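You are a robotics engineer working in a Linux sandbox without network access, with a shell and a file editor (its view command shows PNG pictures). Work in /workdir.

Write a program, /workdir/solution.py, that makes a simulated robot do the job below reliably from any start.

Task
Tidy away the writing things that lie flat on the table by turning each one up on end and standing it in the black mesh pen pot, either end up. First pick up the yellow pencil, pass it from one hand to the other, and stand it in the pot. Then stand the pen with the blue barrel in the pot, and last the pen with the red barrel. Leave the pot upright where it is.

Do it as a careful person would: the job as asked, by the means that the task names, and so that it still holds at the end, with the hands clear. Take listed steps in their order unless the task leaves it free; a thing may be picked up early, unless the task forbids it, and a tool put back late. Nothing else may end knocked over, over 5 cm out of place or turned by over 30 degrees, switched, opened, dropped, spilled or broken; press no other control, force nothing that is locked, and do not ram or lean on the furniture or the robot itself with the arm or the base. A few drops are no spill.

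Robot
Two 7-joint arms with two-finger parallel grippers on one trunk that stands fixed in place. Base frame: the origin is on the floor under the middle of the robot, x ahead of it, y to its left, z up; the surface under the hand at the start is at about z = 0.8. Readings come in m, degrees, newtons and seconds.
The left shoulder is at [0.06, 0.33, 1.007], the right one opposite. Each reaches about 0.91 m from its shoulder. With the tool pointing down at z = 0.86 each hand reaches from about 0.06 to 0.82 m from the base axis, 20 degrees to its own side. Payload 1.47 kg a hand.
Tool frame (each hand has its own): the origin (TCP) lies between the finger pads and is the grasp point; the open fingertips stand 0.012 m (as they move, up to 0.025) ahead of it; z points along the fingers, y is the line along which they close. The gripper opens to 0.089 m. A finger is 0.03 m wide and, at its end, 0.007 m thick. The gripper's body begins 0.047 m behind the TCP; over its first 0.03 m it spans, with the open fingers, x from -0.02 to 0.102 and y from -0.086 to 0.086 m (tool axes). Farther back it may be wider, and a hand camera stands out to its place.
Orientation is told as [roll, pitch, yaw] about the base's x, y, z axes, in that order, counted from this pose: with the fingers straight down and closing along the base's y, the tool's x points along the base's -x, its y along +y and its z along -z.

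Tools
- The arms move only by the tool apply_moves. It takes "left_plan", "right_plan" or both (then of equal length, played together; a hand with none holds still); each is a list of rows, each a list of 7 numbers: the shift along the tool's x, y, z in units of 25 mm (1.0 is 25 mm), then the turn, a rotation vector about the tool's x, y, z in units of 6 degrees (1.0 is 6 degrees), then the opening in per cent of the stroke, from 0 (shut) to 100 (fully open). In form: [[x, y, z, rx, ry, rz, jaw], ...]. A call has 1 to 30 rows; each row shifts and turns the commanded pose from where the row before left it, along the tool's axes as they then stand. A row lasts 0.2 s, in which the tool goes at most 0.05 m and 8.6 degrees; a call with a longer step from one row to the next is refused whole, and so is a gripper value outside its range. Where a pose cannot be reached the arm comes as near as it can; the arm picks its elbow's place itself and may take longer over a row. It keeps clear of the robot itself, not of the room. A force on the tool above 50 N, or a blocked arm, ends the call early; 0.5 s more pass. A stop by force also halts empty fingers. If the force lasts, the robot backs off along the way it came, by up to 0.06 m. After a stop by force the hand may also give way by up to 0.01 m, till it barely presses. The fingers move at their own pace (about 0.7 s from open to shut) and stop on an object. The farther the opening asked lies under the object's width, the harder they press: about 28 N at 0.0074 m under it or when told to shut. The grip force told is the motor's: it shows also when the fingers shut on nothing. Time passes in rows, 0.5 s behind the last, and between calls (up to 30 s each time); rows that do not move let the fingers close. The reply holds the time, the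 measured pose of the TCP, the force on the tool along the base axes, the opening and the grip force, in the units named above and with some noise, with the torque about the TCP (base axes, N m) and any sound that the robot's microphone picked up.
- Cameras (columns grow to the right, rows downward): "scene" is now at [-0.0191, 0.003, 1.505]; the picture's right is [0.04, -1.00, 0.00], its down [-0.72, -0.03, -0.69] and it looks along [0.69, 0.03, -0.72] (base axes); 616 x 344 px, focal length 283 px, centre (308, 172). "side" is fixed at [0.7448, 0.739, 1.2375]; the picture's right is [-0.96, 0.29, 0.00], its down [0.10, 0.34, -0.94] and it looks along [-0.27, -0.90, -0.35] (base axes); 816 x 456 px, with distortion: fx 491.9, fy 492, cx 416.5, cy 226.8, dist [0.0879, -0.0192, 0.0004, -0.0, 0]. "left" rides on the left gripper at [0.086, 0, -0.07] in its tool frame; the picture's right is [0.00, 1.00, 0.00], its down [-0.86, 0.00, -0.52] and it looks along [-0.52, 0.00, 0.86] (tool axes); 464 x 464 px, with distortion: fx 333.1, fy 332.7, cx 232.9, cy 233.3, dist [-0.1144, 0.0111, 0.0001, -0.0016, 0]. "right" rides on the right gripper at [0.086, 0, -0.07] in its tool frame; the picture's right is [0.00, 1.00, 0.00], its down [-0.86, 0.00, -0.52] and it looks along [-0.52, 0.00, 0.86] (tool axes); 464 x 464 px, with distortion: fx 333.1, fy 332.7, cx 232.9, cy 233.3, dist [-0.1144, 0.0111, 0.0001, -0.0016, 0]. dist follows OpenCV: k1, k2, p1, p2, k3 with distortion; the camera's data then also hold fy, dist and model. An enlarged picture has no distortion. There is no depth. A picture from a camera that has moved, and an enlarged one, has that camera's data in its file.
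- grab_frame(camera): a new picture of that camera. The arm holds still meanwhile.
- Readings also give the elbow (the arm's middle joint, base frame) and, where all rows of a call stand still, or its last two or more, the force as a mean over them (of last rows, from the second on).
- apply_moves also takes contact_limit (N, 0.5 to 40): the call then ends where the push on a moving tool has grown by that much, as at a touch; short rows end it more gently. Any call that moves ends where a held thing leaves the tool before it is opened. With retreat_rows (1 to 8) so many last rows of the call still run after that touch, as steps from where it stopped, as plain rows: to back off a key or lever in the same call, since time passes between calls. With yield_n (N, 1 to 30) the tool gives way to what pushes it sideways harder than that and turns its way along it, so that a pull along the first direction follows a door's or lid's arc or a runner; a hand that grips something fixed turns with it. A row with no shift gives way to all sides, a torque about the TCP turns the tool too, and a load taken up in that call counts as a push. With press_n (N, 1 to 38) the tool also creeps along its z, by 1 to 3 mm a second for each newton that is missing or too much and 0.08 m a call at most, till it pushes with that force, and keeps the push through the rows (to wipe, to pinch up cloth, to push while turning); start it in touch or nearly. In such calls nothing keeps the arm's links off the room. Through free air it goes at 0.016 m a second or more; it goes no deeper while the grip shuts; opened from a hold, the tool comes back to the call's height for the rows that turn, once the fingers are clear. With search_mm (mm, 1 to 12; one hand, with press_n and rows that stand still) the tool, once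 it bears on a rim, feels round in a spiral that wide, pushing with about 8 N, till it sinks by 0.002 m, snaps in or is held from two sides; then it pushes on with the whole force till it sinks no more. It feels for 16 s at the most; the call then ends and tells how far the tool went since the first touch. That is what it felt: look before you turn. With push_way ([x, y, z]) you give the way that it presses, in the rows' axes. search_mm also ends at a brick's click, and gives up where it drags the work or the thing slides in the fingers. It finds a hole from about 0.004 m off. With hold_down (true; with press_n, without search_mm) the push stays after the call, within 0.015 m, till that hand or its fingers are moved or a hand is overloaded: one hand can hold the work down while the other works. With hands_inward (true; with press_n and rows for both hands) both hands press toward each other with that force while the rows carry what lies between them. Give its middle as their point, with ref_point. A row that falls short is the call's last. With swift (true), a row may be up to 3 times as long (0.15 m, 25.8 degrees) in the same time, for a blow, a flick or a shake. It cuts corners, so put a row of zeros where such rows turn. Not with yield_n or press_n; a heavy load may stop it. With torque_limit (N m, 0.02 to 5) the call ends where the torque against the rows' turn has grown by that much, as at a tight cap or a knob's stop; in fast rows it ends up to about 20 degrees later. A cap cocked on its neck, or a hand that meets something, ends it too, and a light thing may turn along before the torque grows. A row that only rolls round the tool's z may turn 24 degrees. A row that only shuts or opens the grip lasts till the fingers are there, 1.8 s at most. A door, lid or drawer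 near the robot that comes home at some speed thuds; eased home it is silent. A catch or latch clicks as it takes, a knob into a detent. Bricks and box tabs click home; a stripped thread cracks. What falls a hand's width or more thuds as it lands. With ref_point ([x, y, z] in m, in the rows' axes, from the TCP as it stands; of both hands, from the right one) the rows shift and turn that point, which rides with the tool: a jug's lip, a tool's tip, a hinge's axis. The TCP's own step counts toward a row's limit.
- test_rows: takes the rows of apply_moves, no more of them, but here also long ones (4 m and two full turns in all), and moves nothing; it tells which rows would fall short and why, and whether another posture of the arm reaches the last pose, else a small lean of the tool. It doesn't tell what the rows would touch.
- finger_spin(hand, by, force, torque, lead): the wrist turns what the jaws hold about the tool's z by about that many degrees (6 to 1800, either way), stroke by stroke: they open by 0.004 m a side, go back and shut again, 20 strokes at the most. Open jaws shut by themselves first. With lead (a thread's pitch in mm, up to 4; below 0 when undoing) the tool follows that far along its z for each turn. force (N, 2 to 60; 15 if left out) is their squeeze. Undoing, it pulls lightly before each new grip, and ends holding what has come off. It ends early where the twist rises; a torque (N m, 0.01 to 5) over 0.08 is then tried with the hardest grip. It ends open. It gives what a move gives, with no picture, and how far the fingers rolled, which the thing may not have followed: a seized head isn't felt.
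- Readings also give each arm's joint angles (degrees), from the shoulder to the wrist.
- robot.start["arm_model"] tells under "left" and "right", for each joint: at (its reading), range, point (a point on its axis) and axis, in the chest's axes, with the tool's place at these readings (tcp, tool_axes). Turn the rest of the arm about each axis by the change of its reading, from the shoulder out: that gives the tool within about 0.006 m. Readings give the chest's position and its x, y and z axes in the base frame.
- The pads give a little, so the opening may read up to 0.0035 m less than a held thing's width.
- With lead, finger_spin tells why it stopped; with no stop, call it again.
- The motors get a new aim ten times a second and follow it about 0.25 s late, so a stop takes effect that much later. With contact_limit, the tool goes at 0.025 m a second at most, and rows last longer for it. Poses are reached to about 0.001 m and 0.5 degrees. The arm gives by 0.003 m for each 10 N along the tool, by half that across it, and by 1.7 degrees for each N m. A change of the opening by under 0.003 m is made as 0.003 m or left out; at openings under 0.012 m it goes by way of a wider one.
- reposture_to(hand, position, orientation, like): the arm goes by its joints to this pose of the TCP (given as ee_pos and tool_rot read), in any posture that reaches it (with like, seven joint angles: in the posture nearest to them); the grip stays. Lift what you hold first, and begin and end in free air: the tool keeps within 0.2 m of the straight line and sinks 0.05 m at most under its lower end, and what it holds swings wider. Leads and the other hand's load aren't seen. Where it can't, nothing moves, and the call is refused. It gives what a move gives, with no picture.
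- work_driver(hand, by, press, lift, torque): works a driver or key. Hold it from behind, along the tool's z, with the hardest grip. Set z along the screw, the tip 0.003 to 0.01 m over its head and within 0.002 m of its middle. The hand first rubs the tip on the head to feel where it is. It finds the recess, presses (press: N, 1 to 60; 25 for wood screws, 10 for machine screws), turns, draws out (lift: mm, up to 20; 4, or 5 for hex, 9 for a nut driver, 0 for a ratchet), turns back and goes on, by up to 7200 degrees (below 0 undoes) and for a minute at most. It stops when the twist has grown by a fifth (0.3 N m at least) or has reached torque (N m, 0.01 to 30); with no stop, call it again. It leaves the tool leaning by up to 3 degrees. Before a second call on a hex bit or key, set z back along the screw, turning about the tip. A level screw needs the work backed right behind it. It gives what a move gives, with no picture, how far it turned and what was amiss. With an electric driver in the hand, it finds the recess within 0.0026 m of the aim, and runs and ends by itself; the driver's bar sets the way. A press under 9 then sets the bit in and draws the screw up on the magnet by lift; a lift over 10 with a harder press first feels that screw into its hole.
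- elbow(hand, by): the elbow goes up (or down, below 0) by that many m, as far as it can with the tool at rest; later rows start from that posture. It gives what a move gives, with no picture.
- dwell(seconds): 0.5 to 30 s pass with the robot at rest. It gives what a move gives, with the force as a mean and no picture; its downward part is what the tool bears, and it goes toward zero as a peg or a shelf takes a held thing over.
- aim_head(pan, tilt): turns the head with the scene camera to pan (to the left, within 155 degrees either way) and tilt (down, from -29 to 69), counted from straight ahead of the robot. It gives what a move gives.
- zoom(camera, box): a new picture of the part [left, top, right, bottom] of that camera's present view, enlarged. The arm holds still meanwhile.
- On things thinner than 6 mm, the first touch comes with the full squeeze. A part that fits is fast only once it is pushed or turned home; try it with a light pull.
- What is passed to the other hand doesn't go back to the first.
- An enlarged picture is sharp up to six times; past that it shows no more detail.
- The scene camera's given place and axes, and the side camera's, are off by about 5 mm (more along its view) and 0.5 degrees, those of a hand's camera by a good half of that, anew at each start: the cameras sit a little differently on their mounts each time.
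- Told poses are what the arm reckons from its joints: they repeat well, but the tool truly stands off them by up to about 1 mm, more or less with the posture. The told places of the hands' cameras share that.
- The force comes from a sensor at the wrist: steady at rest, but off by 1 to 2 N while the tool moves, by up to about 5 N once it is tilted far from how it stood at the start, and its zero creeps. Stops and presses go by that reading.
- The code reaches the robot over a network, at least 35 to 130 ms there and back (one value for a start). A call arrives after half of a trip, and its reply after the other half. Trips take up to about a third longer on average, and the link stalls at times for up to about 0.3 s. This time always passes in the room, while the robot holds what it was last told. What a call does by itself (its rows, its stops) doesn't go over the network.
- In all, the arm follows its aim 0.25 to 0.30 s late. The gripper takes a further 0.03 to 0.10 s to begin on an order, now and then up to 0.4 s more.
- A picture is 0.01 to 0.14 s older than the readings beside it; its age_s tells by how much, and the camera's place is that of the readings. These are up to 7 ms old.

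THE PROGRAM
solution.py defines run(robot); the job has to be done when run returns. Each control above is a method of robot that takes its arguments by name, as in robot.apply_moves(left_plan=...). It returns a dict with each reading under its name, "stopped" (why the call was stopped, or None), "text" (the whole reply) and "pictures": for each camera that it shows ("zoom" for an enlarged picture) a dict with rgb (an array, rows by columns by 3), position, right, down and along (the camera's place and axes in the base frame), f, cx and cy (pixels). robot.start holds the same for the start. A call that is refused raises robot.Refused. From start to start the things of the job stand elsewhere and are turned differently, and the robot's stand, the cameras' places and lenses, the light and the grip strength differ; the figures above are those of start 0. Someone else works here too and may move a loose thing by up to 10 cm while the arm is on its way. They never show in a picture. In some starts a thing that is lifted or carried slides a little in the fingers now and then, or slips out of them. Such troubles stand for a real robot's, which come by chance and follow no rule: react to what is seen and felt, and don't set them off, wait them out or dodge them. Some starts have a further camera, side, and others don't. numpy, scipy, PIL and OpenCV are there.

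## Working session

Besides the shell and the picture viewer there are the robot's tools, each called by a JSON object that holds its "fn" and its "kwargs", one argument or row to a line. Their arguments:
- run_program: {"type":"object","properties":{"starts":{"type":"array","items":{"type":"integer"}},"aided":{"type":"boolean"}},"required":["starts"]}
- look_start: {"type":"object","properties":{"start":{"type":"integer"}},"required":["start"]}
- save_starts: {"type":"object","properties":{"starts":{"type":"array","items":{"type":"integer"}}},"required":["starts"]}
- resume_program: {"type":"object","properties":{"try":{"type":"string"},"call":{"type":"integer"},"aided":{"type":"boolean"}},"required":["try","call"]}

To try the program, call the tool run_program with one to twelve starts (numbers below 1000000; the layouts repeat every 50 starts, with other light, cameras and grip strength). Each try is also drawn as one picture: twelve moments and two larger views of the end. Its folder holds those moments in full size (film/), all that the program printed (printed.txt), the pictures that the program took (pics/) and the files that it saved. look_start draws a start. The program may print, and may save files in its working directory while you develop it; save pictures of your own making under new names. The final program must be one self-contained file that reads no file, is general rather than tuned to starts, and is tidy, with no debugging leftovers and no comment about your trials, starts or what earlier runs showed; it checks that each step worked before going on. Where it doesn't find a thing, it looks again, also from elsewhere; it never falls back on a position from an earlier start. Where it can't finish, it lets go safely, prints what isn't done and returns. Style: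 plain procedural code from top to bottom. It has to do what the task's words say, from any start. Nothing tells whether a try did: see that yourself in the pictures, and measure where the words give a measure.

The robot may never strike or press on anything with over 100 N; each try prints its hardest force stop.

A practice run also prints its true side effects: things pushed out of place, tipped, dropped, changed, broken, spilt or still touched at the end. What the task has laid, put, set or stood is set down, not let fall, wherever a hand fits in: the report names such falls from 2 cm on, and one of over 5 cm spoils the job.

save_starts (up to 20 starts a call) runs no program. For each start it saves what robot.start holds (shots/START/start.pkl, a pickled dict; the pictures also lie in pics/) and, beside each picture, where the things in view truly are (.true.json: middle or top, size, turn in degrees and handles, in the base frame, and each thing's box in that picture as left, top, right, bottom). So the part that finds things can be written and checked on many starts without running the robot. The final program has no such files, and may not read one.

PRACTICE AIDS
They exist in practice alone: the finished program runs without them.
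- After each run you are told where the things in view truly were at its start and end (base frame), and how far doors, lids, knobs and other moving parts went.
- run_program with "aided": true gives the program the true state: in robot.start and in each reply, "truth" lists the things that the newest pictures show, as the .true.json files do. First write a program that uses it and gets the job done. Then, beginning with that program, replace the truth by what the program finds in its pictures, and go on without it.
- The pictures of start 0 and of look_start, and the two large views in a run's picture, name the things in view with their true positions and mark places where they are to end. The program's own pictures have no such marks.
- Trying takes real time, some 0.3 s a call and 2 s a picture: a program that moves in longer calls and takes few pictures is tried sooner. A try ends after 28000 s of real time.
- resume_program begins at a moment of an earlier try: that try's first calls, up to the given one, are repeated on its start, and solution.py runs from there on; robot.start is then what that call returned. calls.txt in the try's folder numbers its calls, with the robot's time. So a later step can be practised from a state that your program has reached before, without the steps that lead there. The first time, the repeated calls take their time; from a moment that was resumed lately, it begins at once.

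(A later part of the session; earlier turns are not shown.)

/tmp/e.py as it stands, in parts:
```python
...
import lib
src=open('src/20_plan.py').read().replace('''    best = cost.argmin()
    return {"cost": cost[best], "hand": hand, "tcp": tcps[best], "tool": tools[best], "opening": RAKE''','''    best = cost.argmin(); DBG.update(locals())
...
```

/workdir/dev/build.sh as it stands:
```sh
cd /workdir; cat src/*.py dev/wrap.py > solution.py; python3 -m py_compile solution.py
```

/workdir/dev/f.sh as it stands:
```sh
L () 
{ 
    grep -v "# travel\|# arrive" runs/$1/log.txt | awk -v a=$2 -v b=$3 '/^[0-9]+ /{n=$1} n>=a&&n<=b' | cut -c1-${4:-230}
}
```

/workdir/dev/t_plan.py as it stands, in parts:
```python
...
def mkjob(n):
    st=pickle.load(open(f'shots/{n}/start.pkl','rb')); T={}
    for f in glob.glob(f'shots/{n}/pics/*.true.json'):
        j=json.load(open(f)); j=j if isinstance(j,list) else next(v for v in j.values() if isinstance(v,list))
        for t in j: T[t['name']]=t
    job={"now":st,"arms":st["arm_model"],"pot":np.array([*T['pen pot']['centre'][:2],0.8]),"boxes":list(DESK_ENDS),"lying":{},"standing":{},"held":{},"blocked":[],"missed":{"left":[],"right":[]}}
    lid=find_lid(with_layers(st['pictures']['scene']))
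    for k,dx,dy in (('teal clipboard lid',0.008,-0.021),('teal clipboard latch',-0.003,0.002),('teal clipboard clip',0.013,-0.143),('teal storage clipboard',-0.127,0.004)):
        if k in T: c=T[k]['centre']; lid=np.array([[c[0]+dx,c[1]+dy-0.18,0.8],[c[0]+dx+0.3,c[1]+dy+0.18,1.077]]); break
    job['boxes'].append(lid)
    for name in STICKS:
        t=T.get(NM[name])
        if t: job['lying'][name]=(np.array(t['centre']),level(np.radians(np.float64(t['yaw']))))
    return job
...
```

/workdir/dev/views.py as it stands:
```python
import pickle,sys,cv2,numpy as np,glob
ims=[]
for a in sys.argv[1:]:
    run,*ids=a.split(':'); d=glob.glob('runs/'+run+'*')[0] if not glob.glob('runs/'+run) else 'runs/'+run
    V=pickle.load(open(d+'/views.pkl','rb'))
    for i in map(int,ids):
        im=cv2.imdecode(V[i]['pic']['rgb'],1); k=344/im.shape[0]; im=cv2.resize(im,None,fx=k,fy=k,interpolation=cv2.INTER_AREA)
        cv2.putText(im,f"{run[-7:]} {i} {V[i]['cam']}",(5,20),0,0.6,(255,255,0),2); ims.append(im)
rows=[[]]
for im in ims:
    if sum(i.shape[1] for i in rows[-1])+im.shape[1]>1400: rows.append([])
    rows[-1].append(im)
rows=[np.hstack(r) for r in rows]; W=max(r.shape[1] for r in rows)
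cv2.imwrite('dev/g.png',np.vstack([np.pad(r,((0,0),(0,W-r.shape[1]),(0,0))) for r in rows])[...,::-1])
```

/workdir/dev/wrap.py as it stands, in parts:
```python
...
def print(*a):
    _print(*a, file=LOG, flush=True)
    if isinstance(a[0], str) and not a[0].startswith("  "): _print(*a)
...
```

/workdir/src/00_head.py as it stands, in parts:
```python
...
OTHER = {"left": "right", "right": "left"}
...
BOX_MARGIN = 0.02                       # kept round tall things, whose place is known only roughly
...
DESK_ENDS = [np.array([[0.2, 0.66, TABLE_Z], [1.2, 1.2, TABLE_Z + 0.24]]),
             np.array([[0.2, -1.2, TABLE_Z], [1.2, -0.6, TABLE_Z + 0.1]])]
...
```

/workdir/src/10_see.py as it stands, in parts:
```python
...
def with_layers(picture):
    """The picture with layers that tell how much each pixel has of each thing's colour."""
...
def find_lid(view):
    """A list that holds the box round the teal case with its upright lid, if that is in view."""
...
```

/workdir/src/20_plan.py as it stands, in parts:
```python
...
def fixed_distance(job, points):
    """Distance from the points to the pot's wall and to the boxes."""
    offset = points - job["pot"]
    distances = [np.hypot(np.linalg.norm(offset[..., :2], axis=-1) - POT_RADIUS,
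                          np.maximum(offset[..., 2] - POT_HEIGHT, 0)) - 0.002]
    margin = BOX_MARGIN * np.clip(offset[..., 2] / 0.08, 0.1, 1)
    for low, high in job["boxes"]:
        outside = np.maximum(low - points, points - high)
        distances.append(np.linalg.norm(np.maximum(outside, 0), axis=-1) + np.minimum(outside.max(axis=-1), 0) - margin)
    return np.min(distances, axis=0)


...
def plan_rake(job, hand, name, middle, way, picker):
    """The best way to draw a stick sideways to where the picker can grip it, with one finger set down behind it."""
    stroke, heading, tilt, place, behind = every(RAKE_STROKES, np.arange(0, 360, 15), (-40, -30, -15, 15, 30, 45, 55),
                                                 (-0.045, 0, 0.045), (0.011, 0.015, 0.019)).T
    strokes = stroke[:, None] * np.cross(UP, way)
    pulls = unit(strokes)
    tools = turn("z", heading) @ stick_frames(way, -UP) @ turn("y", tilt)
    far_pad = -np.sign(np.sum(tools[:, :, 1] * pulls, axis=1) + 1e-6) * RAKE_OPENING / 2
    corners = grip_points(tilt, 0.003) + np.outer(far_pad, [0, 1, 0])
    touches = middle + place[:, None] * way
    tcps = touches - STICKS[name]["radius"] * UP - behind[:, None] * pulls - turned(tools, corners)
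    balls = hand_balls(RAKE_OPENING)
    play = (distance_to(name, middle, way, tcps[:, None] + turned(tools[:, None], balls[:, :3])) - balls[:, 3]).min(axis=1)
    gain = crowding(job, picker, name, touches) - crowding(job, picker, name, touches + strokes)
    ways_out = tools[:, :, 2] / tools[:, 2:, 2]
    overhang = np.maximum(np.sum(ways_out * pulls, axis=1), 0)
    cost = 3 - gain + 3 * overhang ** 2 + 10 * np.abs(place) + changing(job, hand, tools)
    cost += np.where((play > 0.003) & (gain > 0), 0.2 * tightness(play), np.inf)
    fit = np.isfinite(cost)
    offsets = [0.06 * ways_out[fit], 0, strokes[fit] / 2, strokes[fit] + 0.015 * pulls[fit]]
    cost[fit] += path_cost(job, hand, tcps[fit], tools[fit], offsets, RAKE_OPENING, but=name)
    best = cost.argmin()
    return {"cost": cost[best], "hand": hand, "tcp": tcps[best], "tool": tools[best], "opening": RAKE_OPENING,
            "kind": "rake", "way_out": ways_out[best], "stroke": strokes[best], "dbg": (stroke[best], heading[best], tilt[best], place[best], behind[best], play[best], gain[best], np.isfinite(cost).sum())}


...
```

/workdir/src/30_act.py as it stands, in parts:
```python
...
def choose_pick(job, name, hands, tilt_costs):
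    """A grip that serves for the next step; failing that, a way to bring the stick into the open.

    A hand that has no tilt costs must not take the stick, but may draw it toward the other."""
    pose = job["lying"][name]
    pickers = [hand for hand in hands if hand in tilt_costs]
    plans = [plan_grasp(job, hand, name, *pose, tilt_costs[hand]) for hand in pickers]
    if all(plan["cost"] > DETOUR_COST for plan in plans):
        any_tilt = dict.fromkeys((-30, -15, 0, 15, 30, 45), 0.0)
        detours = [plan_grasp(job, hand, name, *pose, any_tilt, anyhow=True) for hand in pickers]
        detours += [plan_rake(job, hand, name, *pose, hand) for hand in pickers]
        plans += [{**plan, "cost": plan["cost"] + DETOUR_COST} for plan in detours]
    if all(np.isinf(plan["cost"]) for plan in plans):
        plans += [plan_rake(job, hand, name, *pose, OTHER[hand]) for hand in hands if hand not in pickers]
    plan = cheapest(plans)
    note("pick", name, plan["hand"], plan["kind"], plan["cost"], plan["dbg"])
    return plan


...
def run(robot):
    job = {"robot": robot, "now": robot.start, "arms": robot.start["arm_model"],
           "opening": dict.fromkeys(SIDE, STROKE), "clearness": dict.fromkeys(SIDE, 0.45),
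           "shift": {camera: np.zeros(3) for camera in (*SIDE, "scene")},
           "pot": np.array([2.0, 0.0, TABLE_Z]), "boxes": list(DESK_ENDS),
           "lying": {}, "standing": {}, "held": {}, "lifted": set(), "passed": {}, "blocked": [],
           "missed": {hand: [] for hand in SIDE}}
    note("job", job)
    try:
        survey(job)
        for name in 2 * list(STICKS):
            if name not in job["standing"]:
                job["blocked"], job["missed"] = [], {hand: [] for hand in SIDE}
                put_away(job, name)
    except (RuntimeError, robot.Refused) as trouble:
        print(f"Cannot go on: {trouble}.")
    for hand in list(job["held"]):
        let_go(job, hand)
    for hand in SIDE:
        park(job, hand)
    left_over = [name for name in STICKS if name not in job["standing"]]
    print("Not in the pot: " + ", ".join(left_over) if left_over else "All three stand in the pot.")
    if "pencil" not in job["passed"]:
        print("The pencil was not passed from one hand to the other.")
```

```bash
cd /workdir && cat shots/8/pics/*scene*.true.json | head -80; . dev/f.sh; tail -30 runs/019_start108/log.txt | cut -c1-250
```

```text
{"time_s": 0.0, "things": [{"name": "pencil", "centre": [0.671, 0.302, 0.804], "size": [0.172, 0.008, 0.008], "yaw": 175.0, "tilt": 0, "foot_top_z": [0.8, 0.808], "box": [186, 177, 201, 215]}, {"name": "pen pot", "centre": [0.722, -0.031, 0.849], "size": [0.08, 0.08, 0.098], "yaw": 56.0, "tilt": 0, "foot_top_z": [0.8, 0.898], "box": [276, 150, 300, 185]}, {"name": "blue ballpoint pen", "centre": [0.83, -0.17, 0.805], "size": [0.13, 0.012, 0.01], "yaw": 92.0, "tilt": 0, "foot_top_z": [0.8, 0.81]}, {"name": "red ballpoint pen", "centre": [0.622, -0.093, 0.805], "size": [0.13, 0.012, 0.01], "yaw": -108.0, "tilt": 0,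 "foot_top_z": [0.8, 0.81], "box": [291, 191, 328, 198]}, {"name": "screen cloth", "centre": [0.492, 0.79, 0.801], "corners": [[0.564, 0.72, 0.801], [0.557, 0.864, 0.801], [0.412, 0.865, 0.801], [0.419, 0.72, 0.801]], "top_z": 0.805, "own_corners": [[0.412, 0.865, 0.801], [0.419, 0.72, 0.801], [0.564, 0.72, 0.801], [0.557, 0.864, 0.801]], "lies_open": 1.0, "box": [0, 232, 48, 280]}, {"name": "lab request pad", "centre": [0.611, 0.615, 0.805], "size": [0.108, 0.14, 0.01], "yaw": -84.0, "tilt": 0, "foot_top_z": [0.8, 0.81], "box": [62, 197, 115, 239]}]}  # travel left [0.6847 0.0306 1.046] [25.99 25.86 -7.201 79.04 27.22 54.35 -51.82] (0.2775 (0.8 0.68 0.0735 0)) 
84 184.4 l 30 bring_camera>travel>route [0.684, 0.0304, 1.0457] w 0.0887 F [-0.1, 0.0, -0.1] q [36, 27, -21, 79, 35, 56, -56]   
  # arrive 0.0008 0.1999 13.5 
85 zoom left view 28 put_away>look_into_pot
86 zoom right view 29 put_away>look_into_pot
87 zoom scene view 30 put_away>look_into_pot
  # pot [0.7223 -0.0296] 0.9895 err [0.3 1.4]
  # pot [0.7236 -0.0303] 1.076 err [1.6 0.7]
  # pot [0.709 -0.0293] 1.134 err [-13 1.7]
  # standing pencil [-0.0148 -0.0293 0.0092 0.0291] 0.7307 {'centre': [0.726, -0.015, 0.876], 'yaw': 67.0, 'tilt': 55}
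  # standing pencil [-0.0127 -0.026 0.0085 0.0276] 0.589 {'centre': [0.726, -0.015, 0.876], 'yaw': 67.0, 'tilt': 55}
88 zoom scene view 31 <genexpr>>table_views
  # lying blue pen [0.8139 -0.1676 1.583] 0.8404 err [-16.1 2.4 -1.3]
  # lying red pen [0.6094 -0.0889 4.401] 0.8767 err [-12.6 4.1 0.1]
  # pick blue pen right rake 6.185 (1 330 45 -0.04 0.015 0.0051 5.683) 
  # travel left [0.5898 0.4434 1.167] [-26.77 18.5 -5.147 69.52 43.4 102.3 79.5] (0.887 (0.8 1 0.0843 0)) 
89 198.1 l 30 park>travel>route [0.5975, 0.4038, 1.1536] w 0.0887 F [0.2, -0.5, 0.1] q [9, 19, -46, 76, 53, 103, 61]   
90 199.3 l 3 park>travel>route [0.5878, 0.4441, 1.1645] w 0.0887 F [-0.1, -0.3, -0.2] q [2, 23, -47, 69, 58, 110, 73]   
  # arrive 0.0031 0.1979 41.55 
  # travel right [0.7747 -0.2537 0.8853] [-6.696 42.94 5.084 79.78 52.18 48.31 -97.35] (1.811 (0.8 1 0.0214 0)) 
91 205.5 r 27 pick_up>travel>route [0.7749, -0.2542, 0.8855] w 0.0497 F [0.3, 0.6, 0.0] q [7, 44, -16, 79, 67, 56, -102]   
  # arrive 0.0006 0.2997 20.58 
92 zoom right view 32 put_away>pick_up
  # lying blue pen [0.8299 -0.1731 1.576] 0.8209 err [-0.1 -3.1 -1.7]
  # pick blue pen right grip inf (1 25 -4 0 0.018) 
Cannot go on: the blue pen lies where no hand can get at it.
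  # travel right [0.593 -0.4442 1.164] [-25.43 17.78 -5.929 70.54 42.19 100.3 80.73] (1.143 (0.8 1 0.0339 0)) 
93 213.4 r 29 park>travel>route [0.5947, -0.4445, 1.1644] w 0.0884 F [0.2, 0.7, 0.0] q [-2, 22, -39, 68, 53, 107, 76]   
  # arrive 0.0019 0.1958 33.07 
Not in the pot: blue pen, red pen
```

```bash
cd /workdir && python3 dev/views.py 019_start108:31:32:28:30 >/dev/null; python3 -c "
import cv2; a=cv2.imread('dev/g.png'); print(a.shape)"
```

```text
(688, 1304, 3)
```

View /workdir/dev/g.png

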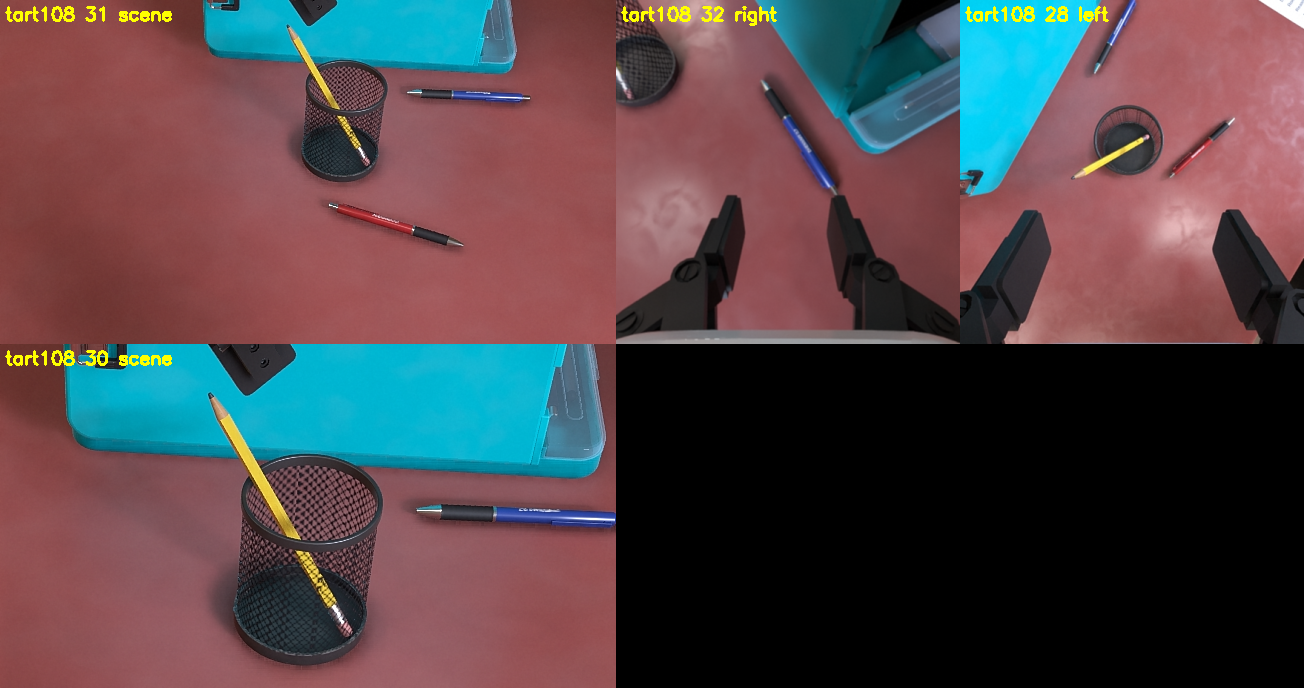

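```bash
cd /workdir && cat > /tmp/lid.py <<'E'
import glob,re,numpy as np
for d in sorted(glob.glob('runs/01[6-9]_*')):
    L=open(d+'/log.txt').read().splitlines()
    lid=[l for l in L if '# lid' in l][0]; v=[float(x) for x in re.findall(r'-?\d+\.?\d*',lid)]
    pots=[[float(x) for x in re.findall(r'-?\d+\.?\d*',l)][:3] for l in L if '# pot' in l][:3]
    if not v: print(d,'none'); continue
    sh=np.subtract(pots[1],pots[2])[:2]
    print(d[5:],np.round([v[0],v[0]+sh[0],v[1]+sh[1],v[4]+sh[1],v[5]],3),np.round(((v[0]+sh[0]-0.768+0.025)%0.05-0.025)*1000),pots[2][2])
E
python3 /tmp/lid.py | head -60
```

```text
016_start24 [ 0.784  0.773 -0.227  0.134  1.08 ] 5.0 1.034
016_start26 [ 0.829  0.822 -0.268  0.083  1.076] 4.0 1.133
016_start28 [ 0.763  0.766 -0.221  0.13   1.075] -2.0 0.3852
016_start29 [ 0.76   0.767 -0.218  0.13   1.074] -1.0 0.8966
016_start31 [ 0.804  0.818 -0.169  0.182  1.075] 0.0 0.8423
016_start32 [ 0.818  0.819 -0.172  0.184  1.075] 1.0 0.7205
017_start34 [ 0.747  0.765 -0.267  0.08   1.076] -3.0 1.085
017_start35 [ 0.815  0.819 -0.224  0.136  1.081] 1.0 1.104
017_start36 [ 0.827  0.819 -0.224  0.134  1.078] 1.0 0.6862
017_start37 [ 0.818  0.821 -0.273  0.081  1.075] 3.0 0.6988
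017_start38 [ 0.785  0.78  -0.214  0.14   1.075] 12.0 0.1616
017_start39 [ 0.894  0.876 -0.22   0.139  1.074] 8.0 0.7058
017_start79 [ 0.768  0.769 -0.221  0.134  1.079] 1.0 0.9186
018_start36 [ 0.827  0.819 -0.224  0.133  1.078] 1.0 0.6649
018_start37 [ 0.818  0.821 -0.273  0.082  1.075] 3.0 0.6672
018_start63 [ 0.879  0.873 -0.173  0.183  1.073] 5.0 1.162
018_start75 [ 0.825  0.82  -0.219  0.135  1.076] 2.0 0.6731
018_start79 [ 0.768  0.769 -0.221  0.134  1.079] 1.0 0.9424
018_start86 [ 0.827  0.824 -0.214  0.134  1.071] 6.0 0.7903
019_start100 [ 0.81   0.824 -0.213  0.136  1.073] 6.0 1.12
019_start101 [ 0.783  0.773 -0.174  0.185  1.076] 5.0 1.183
019_start102 [ 0.874  0.871 -0.271  0.079  1.072] 3.0 1.26
019_start103 [ 0.817  0.82  -0.169  0.183  1.074] 2.0 1.133
019_start104 [ 0.836  0.824 -0.275  0.085  1.079] 6.0 0.688
019_start105 [ 0.776  0.77  -0.223  0.133  1.078] 1.0 1.116
019_start106 [ 0.815  0.822 -0.219  0.13   1.071] 3.0 1.072
019_start107 [ 0.83   0.824 -0.229  0.138  1.081] 6.0 0.7117
019_start108 [ 0.853  0.863 -0.243  0.107  1.073] -5.0 0.1624
019_start109 [ 0.83   0.822 -0.224  0.134  1.076] 4.0 1.228
019_start110 [ 0.776  0.77  -0.224  0.132  1.078] 2.0 1.159
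019_start111 [ 0.871  0.869 -0.174  0.182  1.074] 1.0 1.172
```

```bash
cd /workdir && python3 - <<'E'
s=open('src/20_plan.py').read()
s=s.replace("""(-40, -30, -15, 15, 30, 45, 55),
                                                 (-0.045, 0, 0.045), (0.011, 0.015, 0.019)).T""","""(-40, -30, -15, 15, 30, 45, 55, 63),
                                                 (-0.045, 0, 0.045), (0.011, 0.015, 0.019, 0.023)).T""")
open('src/20_plan.py','w').write(s)
E
cat dev/lib.py | head -20; bash dev/build.sh; OMP_NUM_THREADS=1 python3 /tmp/e.py
```

```text
import glob, pickle, sys, cv2, numpy as np
np.set_printoptions(precision=4, suppress=True, linewidth=250)
NOTES=[]
def note(*a): NOTES.append(a)
exec(''.join(open(f).read() for f in sorted(glob.glob('/workdir/src/*.py'))))
NM = {'pencil': 'pencil', 'blue pen': 'blue ballpoint pen', 'red pen': 'red ballpoint pen'}
def load(run):
    return pickle.load(open((glob.glob('/workdir/runs/'+run)+glob.glob('/workdir/runs/'+run+'*'))[0]+'/views.pkl','rb'))
def view_of(v):
    pic=dict(v['pic']); pic['rgb']=cv2.imdecode(pic['rgb'],1); view=with_layers(pic)
    if v['cam']=='scene': view['position']=view['position']+v['shift']['scene']
    else: view['position']=view['position']+pose_of(v,v['cam'])[1]@v['shift'][v['cam']]
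    return view
left inf [ -0.08     0.     -40.      -0.045    0.011    0.0047  -5.0222   0.    ]
    [0.04, 225.0, 55.0, 0.045, 0.019, 0.004] -0.0155 2.0 [ 15.  61.  20.  67.  62.  13. -93.]
    [0.04, 120.0, -40.0, 0.045, 0.019, 0.006] -0.0168 1.0 [  41.   76.  -25.   35.  -13.   49. -113.]
right 13.850946072072041 [  0.04   330.      63.      -0.045    0.023    0.0063   3.0317   2.    ]
    [0.04, 330.0, 63.0, -0.045, 0.023, 0.006] 0.0024 1.7 [   5.   46.    4.   90.  103.   37. -132.]
    [0.04, 330.0, 63.0, -0.045, 0.019, 0.003] 0.0013 1.8 [   6.   46.    3.   91.  104.   37. -132.]
left inf [ -0.08     0.     -40.      -0.045    0.011    0.0047  -4.8184   0.    ]
    [0.08, 285.0, 55.0, 0.045, 0.023, 0.003] -0.019 0.5 [ 40.  78. -33.  44. -21.  22.  68.]
    [0.04, 285.0, 55.0, 0.045, 0.023, 0.003] -0.019 0.5 [ 40.  78. -33.  44. -21.  22.  68.]
right 10.975983914017675 [  0.08   330.      63.      -0.045    0.019    0.0033   5.3531   4.    ]
    [0.04, 330.0, 63.0, -0.045, 0.019, 0.003] 0.0031 0.4 [   0.   58.   14.   72.   85.   32. -120.]
    [0.08, 330.0, 63.0, -0.045, 0.019, 0.003] 0.0031 0.4 [   0.   58.   14.   72.   85.   32. -120.]
left inf [ -0.08     0.     -40.      -0.045    0.011    0.0047  -4.2514   0.    ]
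    [0.04, 0.0, -40.0, -0.045, 0.011, 0.005] -0.1847 inf [  66.  115.  146.   35.  127.  132. -139.]
    [0.04, 0.0, -40.0, -0.045, 0.015, 0.006] -0.1405 inf [  56.  113.  152.   40.  134.  115. -132.]
right 6.9947535579784965 [  0.08   330.      55.      -0.045    0.015    0.0034   5.8001   2.    ]
    [0.08, 330.0, 55.0, -0.045, 0.015, 0.003] 0.0027 0.0 [  -9.   60.   14.   65.   57.   45. -105.]
    [0.04, 330.0, 55.0, -0.045, 0.015, 0.003] 0.0027 0.0 [  -9.   60.   14.   65.   57.   45. -105.]
left inf [ -0.08     0.     -40.      -0.045    0.011    0.0047  -4.2378   0.    ]
    [0.08, 225.0, 55.0, 0.0, 0.019, 0.004] -0.0069 6.9 [ 18.  69.  25.  63.  18.  -2. -47.]
    [0.08, 225.0, 55.0, -0.045, 0.019, 0.004] -0.0069 4.7 [ 27.  75.  16.  49.  19.   4. -39.]
right inf [ -0.08     0.     -40.      -0.045    0.011    0.0047  -4.6301   0.    ]
    [0.04, 225.0, 55.0, 0.0, 0.019, 0.004] -0.0069 0.0 [ 47.  66. -33.  63. -33.  49. 100.]
    [0.04, 225.0, 55.0, -0.045, 0.019, 0.004] -0.0069 0.0 [ 45.  61. -33.  72. -37.  43. 103.]
```

```bash
cd /workdir && python3 - <<'E'
import re
s=open('src/20_plan.py').read()
s=s.replace("margin = BOX_MARGIN * np.clip","margin = job[\"margin\"] * np.clip")
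open('src/20_plan.py','w').write(s)
s=open('src/30_act.py').read()
s=s.replace("""        plans += [plan_rake(job, hand, name, *pose, OTHER[hand]) for hand in hands if hand not in pickers]
""","""        closer = {**job, "margin": BOX_MARGIN / 2}
        plans += [plan_rake(closer, hand, name, *pose, hand if hand in pickers else OTHER[hand]) for hand in hands]
""")
s=s.replace('''"boxes": list(DESK_ENDS),
''','''"boxes": list(DESK_ENDS), "margin": BOX_MARGIN,
''')
open('src/30_act.py','w').write(s)
s=open('dev/t_plan.py').read()
s=s.replace('"boxes":list(DESK_ENDS),','"boxes":list(DESK_ENDS),"margin":BOX_MARGIN,').replace("lid=find_lid(with_layers(st['pictures']['scene']))","lid=(find_lid(with_layers(st['pictures']['scene']))+[None])[0]")
open('dev/t_plan.py','w').write(s)
E
bash dev/build.sh; time OMP_NUM_THREADS=1 python3 dev/t_mc.py "range(0,80)"
```

```text
80 {'grip': 51, 'shift': 7, 'rake': 22, 'INF': 0}
0 pencil ['right'] [ 0.868 -0.046] [ 0.707 -0.057] [0.671 0.292] -32 [('rake', 'r', 15, -0.04, 45.0, 55.0, -0.045, 0.019, 0.006, 1.574, 8.0), ('rake', 'r', 10, -0.08, 30.0, 45.0, -0.045, 0.011, 0.003, 3.142, 90.0), ('rake', 'r', 8, -0.08, 15.0, 45.0, 0.0, 0.023, 0.016, 3.085, 504.0), ('grip', 'r', 1)]
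4 pencil ['right'] [0.868 0.004] [0.742 0.199] [0.769 0.395] 172 [('rake', 'l', 3, 0.08, 165.0, 15.0, 0.045, 0.023, 0.011, 2.068, 711.0), ('INF', 0, 99)]
8 pencil ['right'] [ 0.868 -0.096] [ 0.811 -0.046] [0.814 0.276] 141 [('rake', 'l', 1, 0.08, 165.0, 45.0, 0.0, 0.023, 0.016, 3.125, 928.0), ('rake', 'l', 1, 0.08, 180.0, 15.0, 0.0, 0.023, 0.018, 3.113, 1134.0), ('rake', 'r', 9, 0.08, 210.0, 45.0, 0.0, 0.011, 0.003, 3.097, 102.0), ('rake', 'r', 7, 0.08, 195.0, 45.0, 0.0, 0.023, 0.016, 3.077, 538.0)]
15 blue pen ['left', 'right'] [0.868 0.004] [0.786 0.06 ] [ 0.832 -0.074] 83 [('rake', 'r', 17, 0.08, 330.0, 63.0, -0.045, 0.019, 0.003, 5.393, 2.0), ('grip', 'r', 3)]
20 pencil ['right'] [ 0.868 -0.096] [ 0.735 -0.089] [ 0.765 -0.   ] 26 [('rake', 'r', 13, 0.08, 330.0, 45.0, 0.045, 0.011, 0.003, 1.284, 51.0), ('grip', 'r', 2)]
23 blue pen ['left', 'right'] [0.768 0.004] [0.661 0.012] [ 0.73  -0.056] 84 [('rake', 'r', 19, 0.08, 315.0, 45.0, -0.045, 0.015, 0.003, 3.826, 4.0), ('grip', 'r', 1)]
24 pencil ['right'] [ 0.818 -0.096] [0.677 0.01 ] [0.712 0.093] -155 [('shift', 'r', 15)]
43 blue pen ['left', 'right'] [ 0.818 -0.046] [ 0.624 -0.062] [ 0.778 -0.092] 81 [('rake', 'r', 20, 0.04, 330.0, 63.0, -0.045, 0.023, 0.006, 3.029, 2.0), ('grip', 'r', 6)]
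44 pencil ['right'] [ 0.868 -0.096] [ 0.705 -0.027] [0.782 0.327] 148 [('rake', 'l', 1, 0.08, 180.0, 15.0, 0.0, 0.023, 0.018, 3.07, 1058.0), ('rake', 'l', 1, 0.08, 180.0, 15.0, 0.0, 0.023, 0.018, 3.049, 1199.0), ('rake', 'r', 9, 0.08, 210.0, 45.0, 0.045, 0.015, 0.007, 3.075, 77.0), ('rake', 'r', 8, 0.08, 195.0, 45.0, 0.0, 0.023, 0.016, 2.74, 334.0)]
45 blue pen ['left', 'right'] [ 0.868 -0.046] [0.745 0.102] [ 0.825 -0.104] -80 [('rake', 'r', 10, -0.08, 45.0, 45.0, -0.045, 0.015, 0.003, 5.193, 44.0), ('grip', 'l', 5)]
48 pencil ['right'] [ 0.768 -0.046] [0.654 0.047] [0.696 0.195] -49 [('rake', 'r', 10, -0.08, 45.0, 45.0, -0.045, 0.015, 0.005, 3.123, 25.0), ('rake', 'r', 8, -0.08, 30.0, 30.0, -0.045, 0.019, 0.011, 2.831, 151.0), ('grip', 'r', 2)]
53 blue pen ['left', 'right'] [ 0.868 -0.096] [ 0.772 -0.043] [ 0.821 -0.189] 108 [('rake', 'r', 10, 0.08, 210.0, 45.0, 0.0, 0.015, 0.005, 5.367, 34.0), ('grip', 'r', 7)]
54 pencil ['left', 'right'] [ 0.768 -0.096] [ 0.643 -0.098] [ 0.675 -0.194] 164 [('shift', 'r', 10)]
56 pencil ['right'] [0.818 0.004] [0.62 0.2 ] [0.752 0.181] 85 [('rake', 'r', 15, 0.04, 345.0, 55.0, -0.045, 0.015, 0.008, 1.119, 8.0), ('grip', 'r', 2)]
64 pencil ['right'] [0.818 0.004] [ 0.694 -0.002] [0.677 0.369] 30 [('shift', 'r', 10)]
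68 pencil ['right'] [ 0.818 -0.046] [0.741 0.082] [0.734 0.389] -111 [('rake', 'l', 3, -0.08, 180.0, 15.0, 0.0, 0.023, 0.018, 1.105, 1282.0), ('rake', 'l', 3, -0.08, 0.0, 15.0, 0.0, 0.023, 0.018, 0.901, 1494.0), ('rake', 'r', 25, -0.04, 180.0, 63.0, 0.045, 0.015, 0.01, 0.393, 4.0), ('shift', 'r', 8)]
72 pencil ['right'] [0.868 0.004] [0.669 0.035] [0.689 0.283] 112 [('rake', 'r', 24, 0.08, 315.0, 63.0, 0.0, 0.023, 0.004, 2.932, 4.0), ('rake', 'r', 8, 0.08, 330.0, 30.0, -0.045, 0.015, 0.009, 2.955, 208.0), ('grip', 'r', 2)]
74 pencil ['left', 'right'] [0.768 0.004] [0.644 0.133] [0.692 0.193] -171 [('rake', 'l', 12, -0.08, 300.0, -40.0, -0.045, 0.015, 0.003, 3.568, 18.0), ('grip', 'r', 2)]
75 blue pen ['left', 'right'] [ 0.818 -0.096] [0.64 0.03] [ 0.763 -0.087] -90 [('rake', 'r', 10, -0.08, 240.0, -30.0, 0.045, 0.015, 0.005, 4.965, 74.0), ('grip', 'r', 1)]
real	2m54.568s
user	5m33.363s
sys	0m5.930s
```

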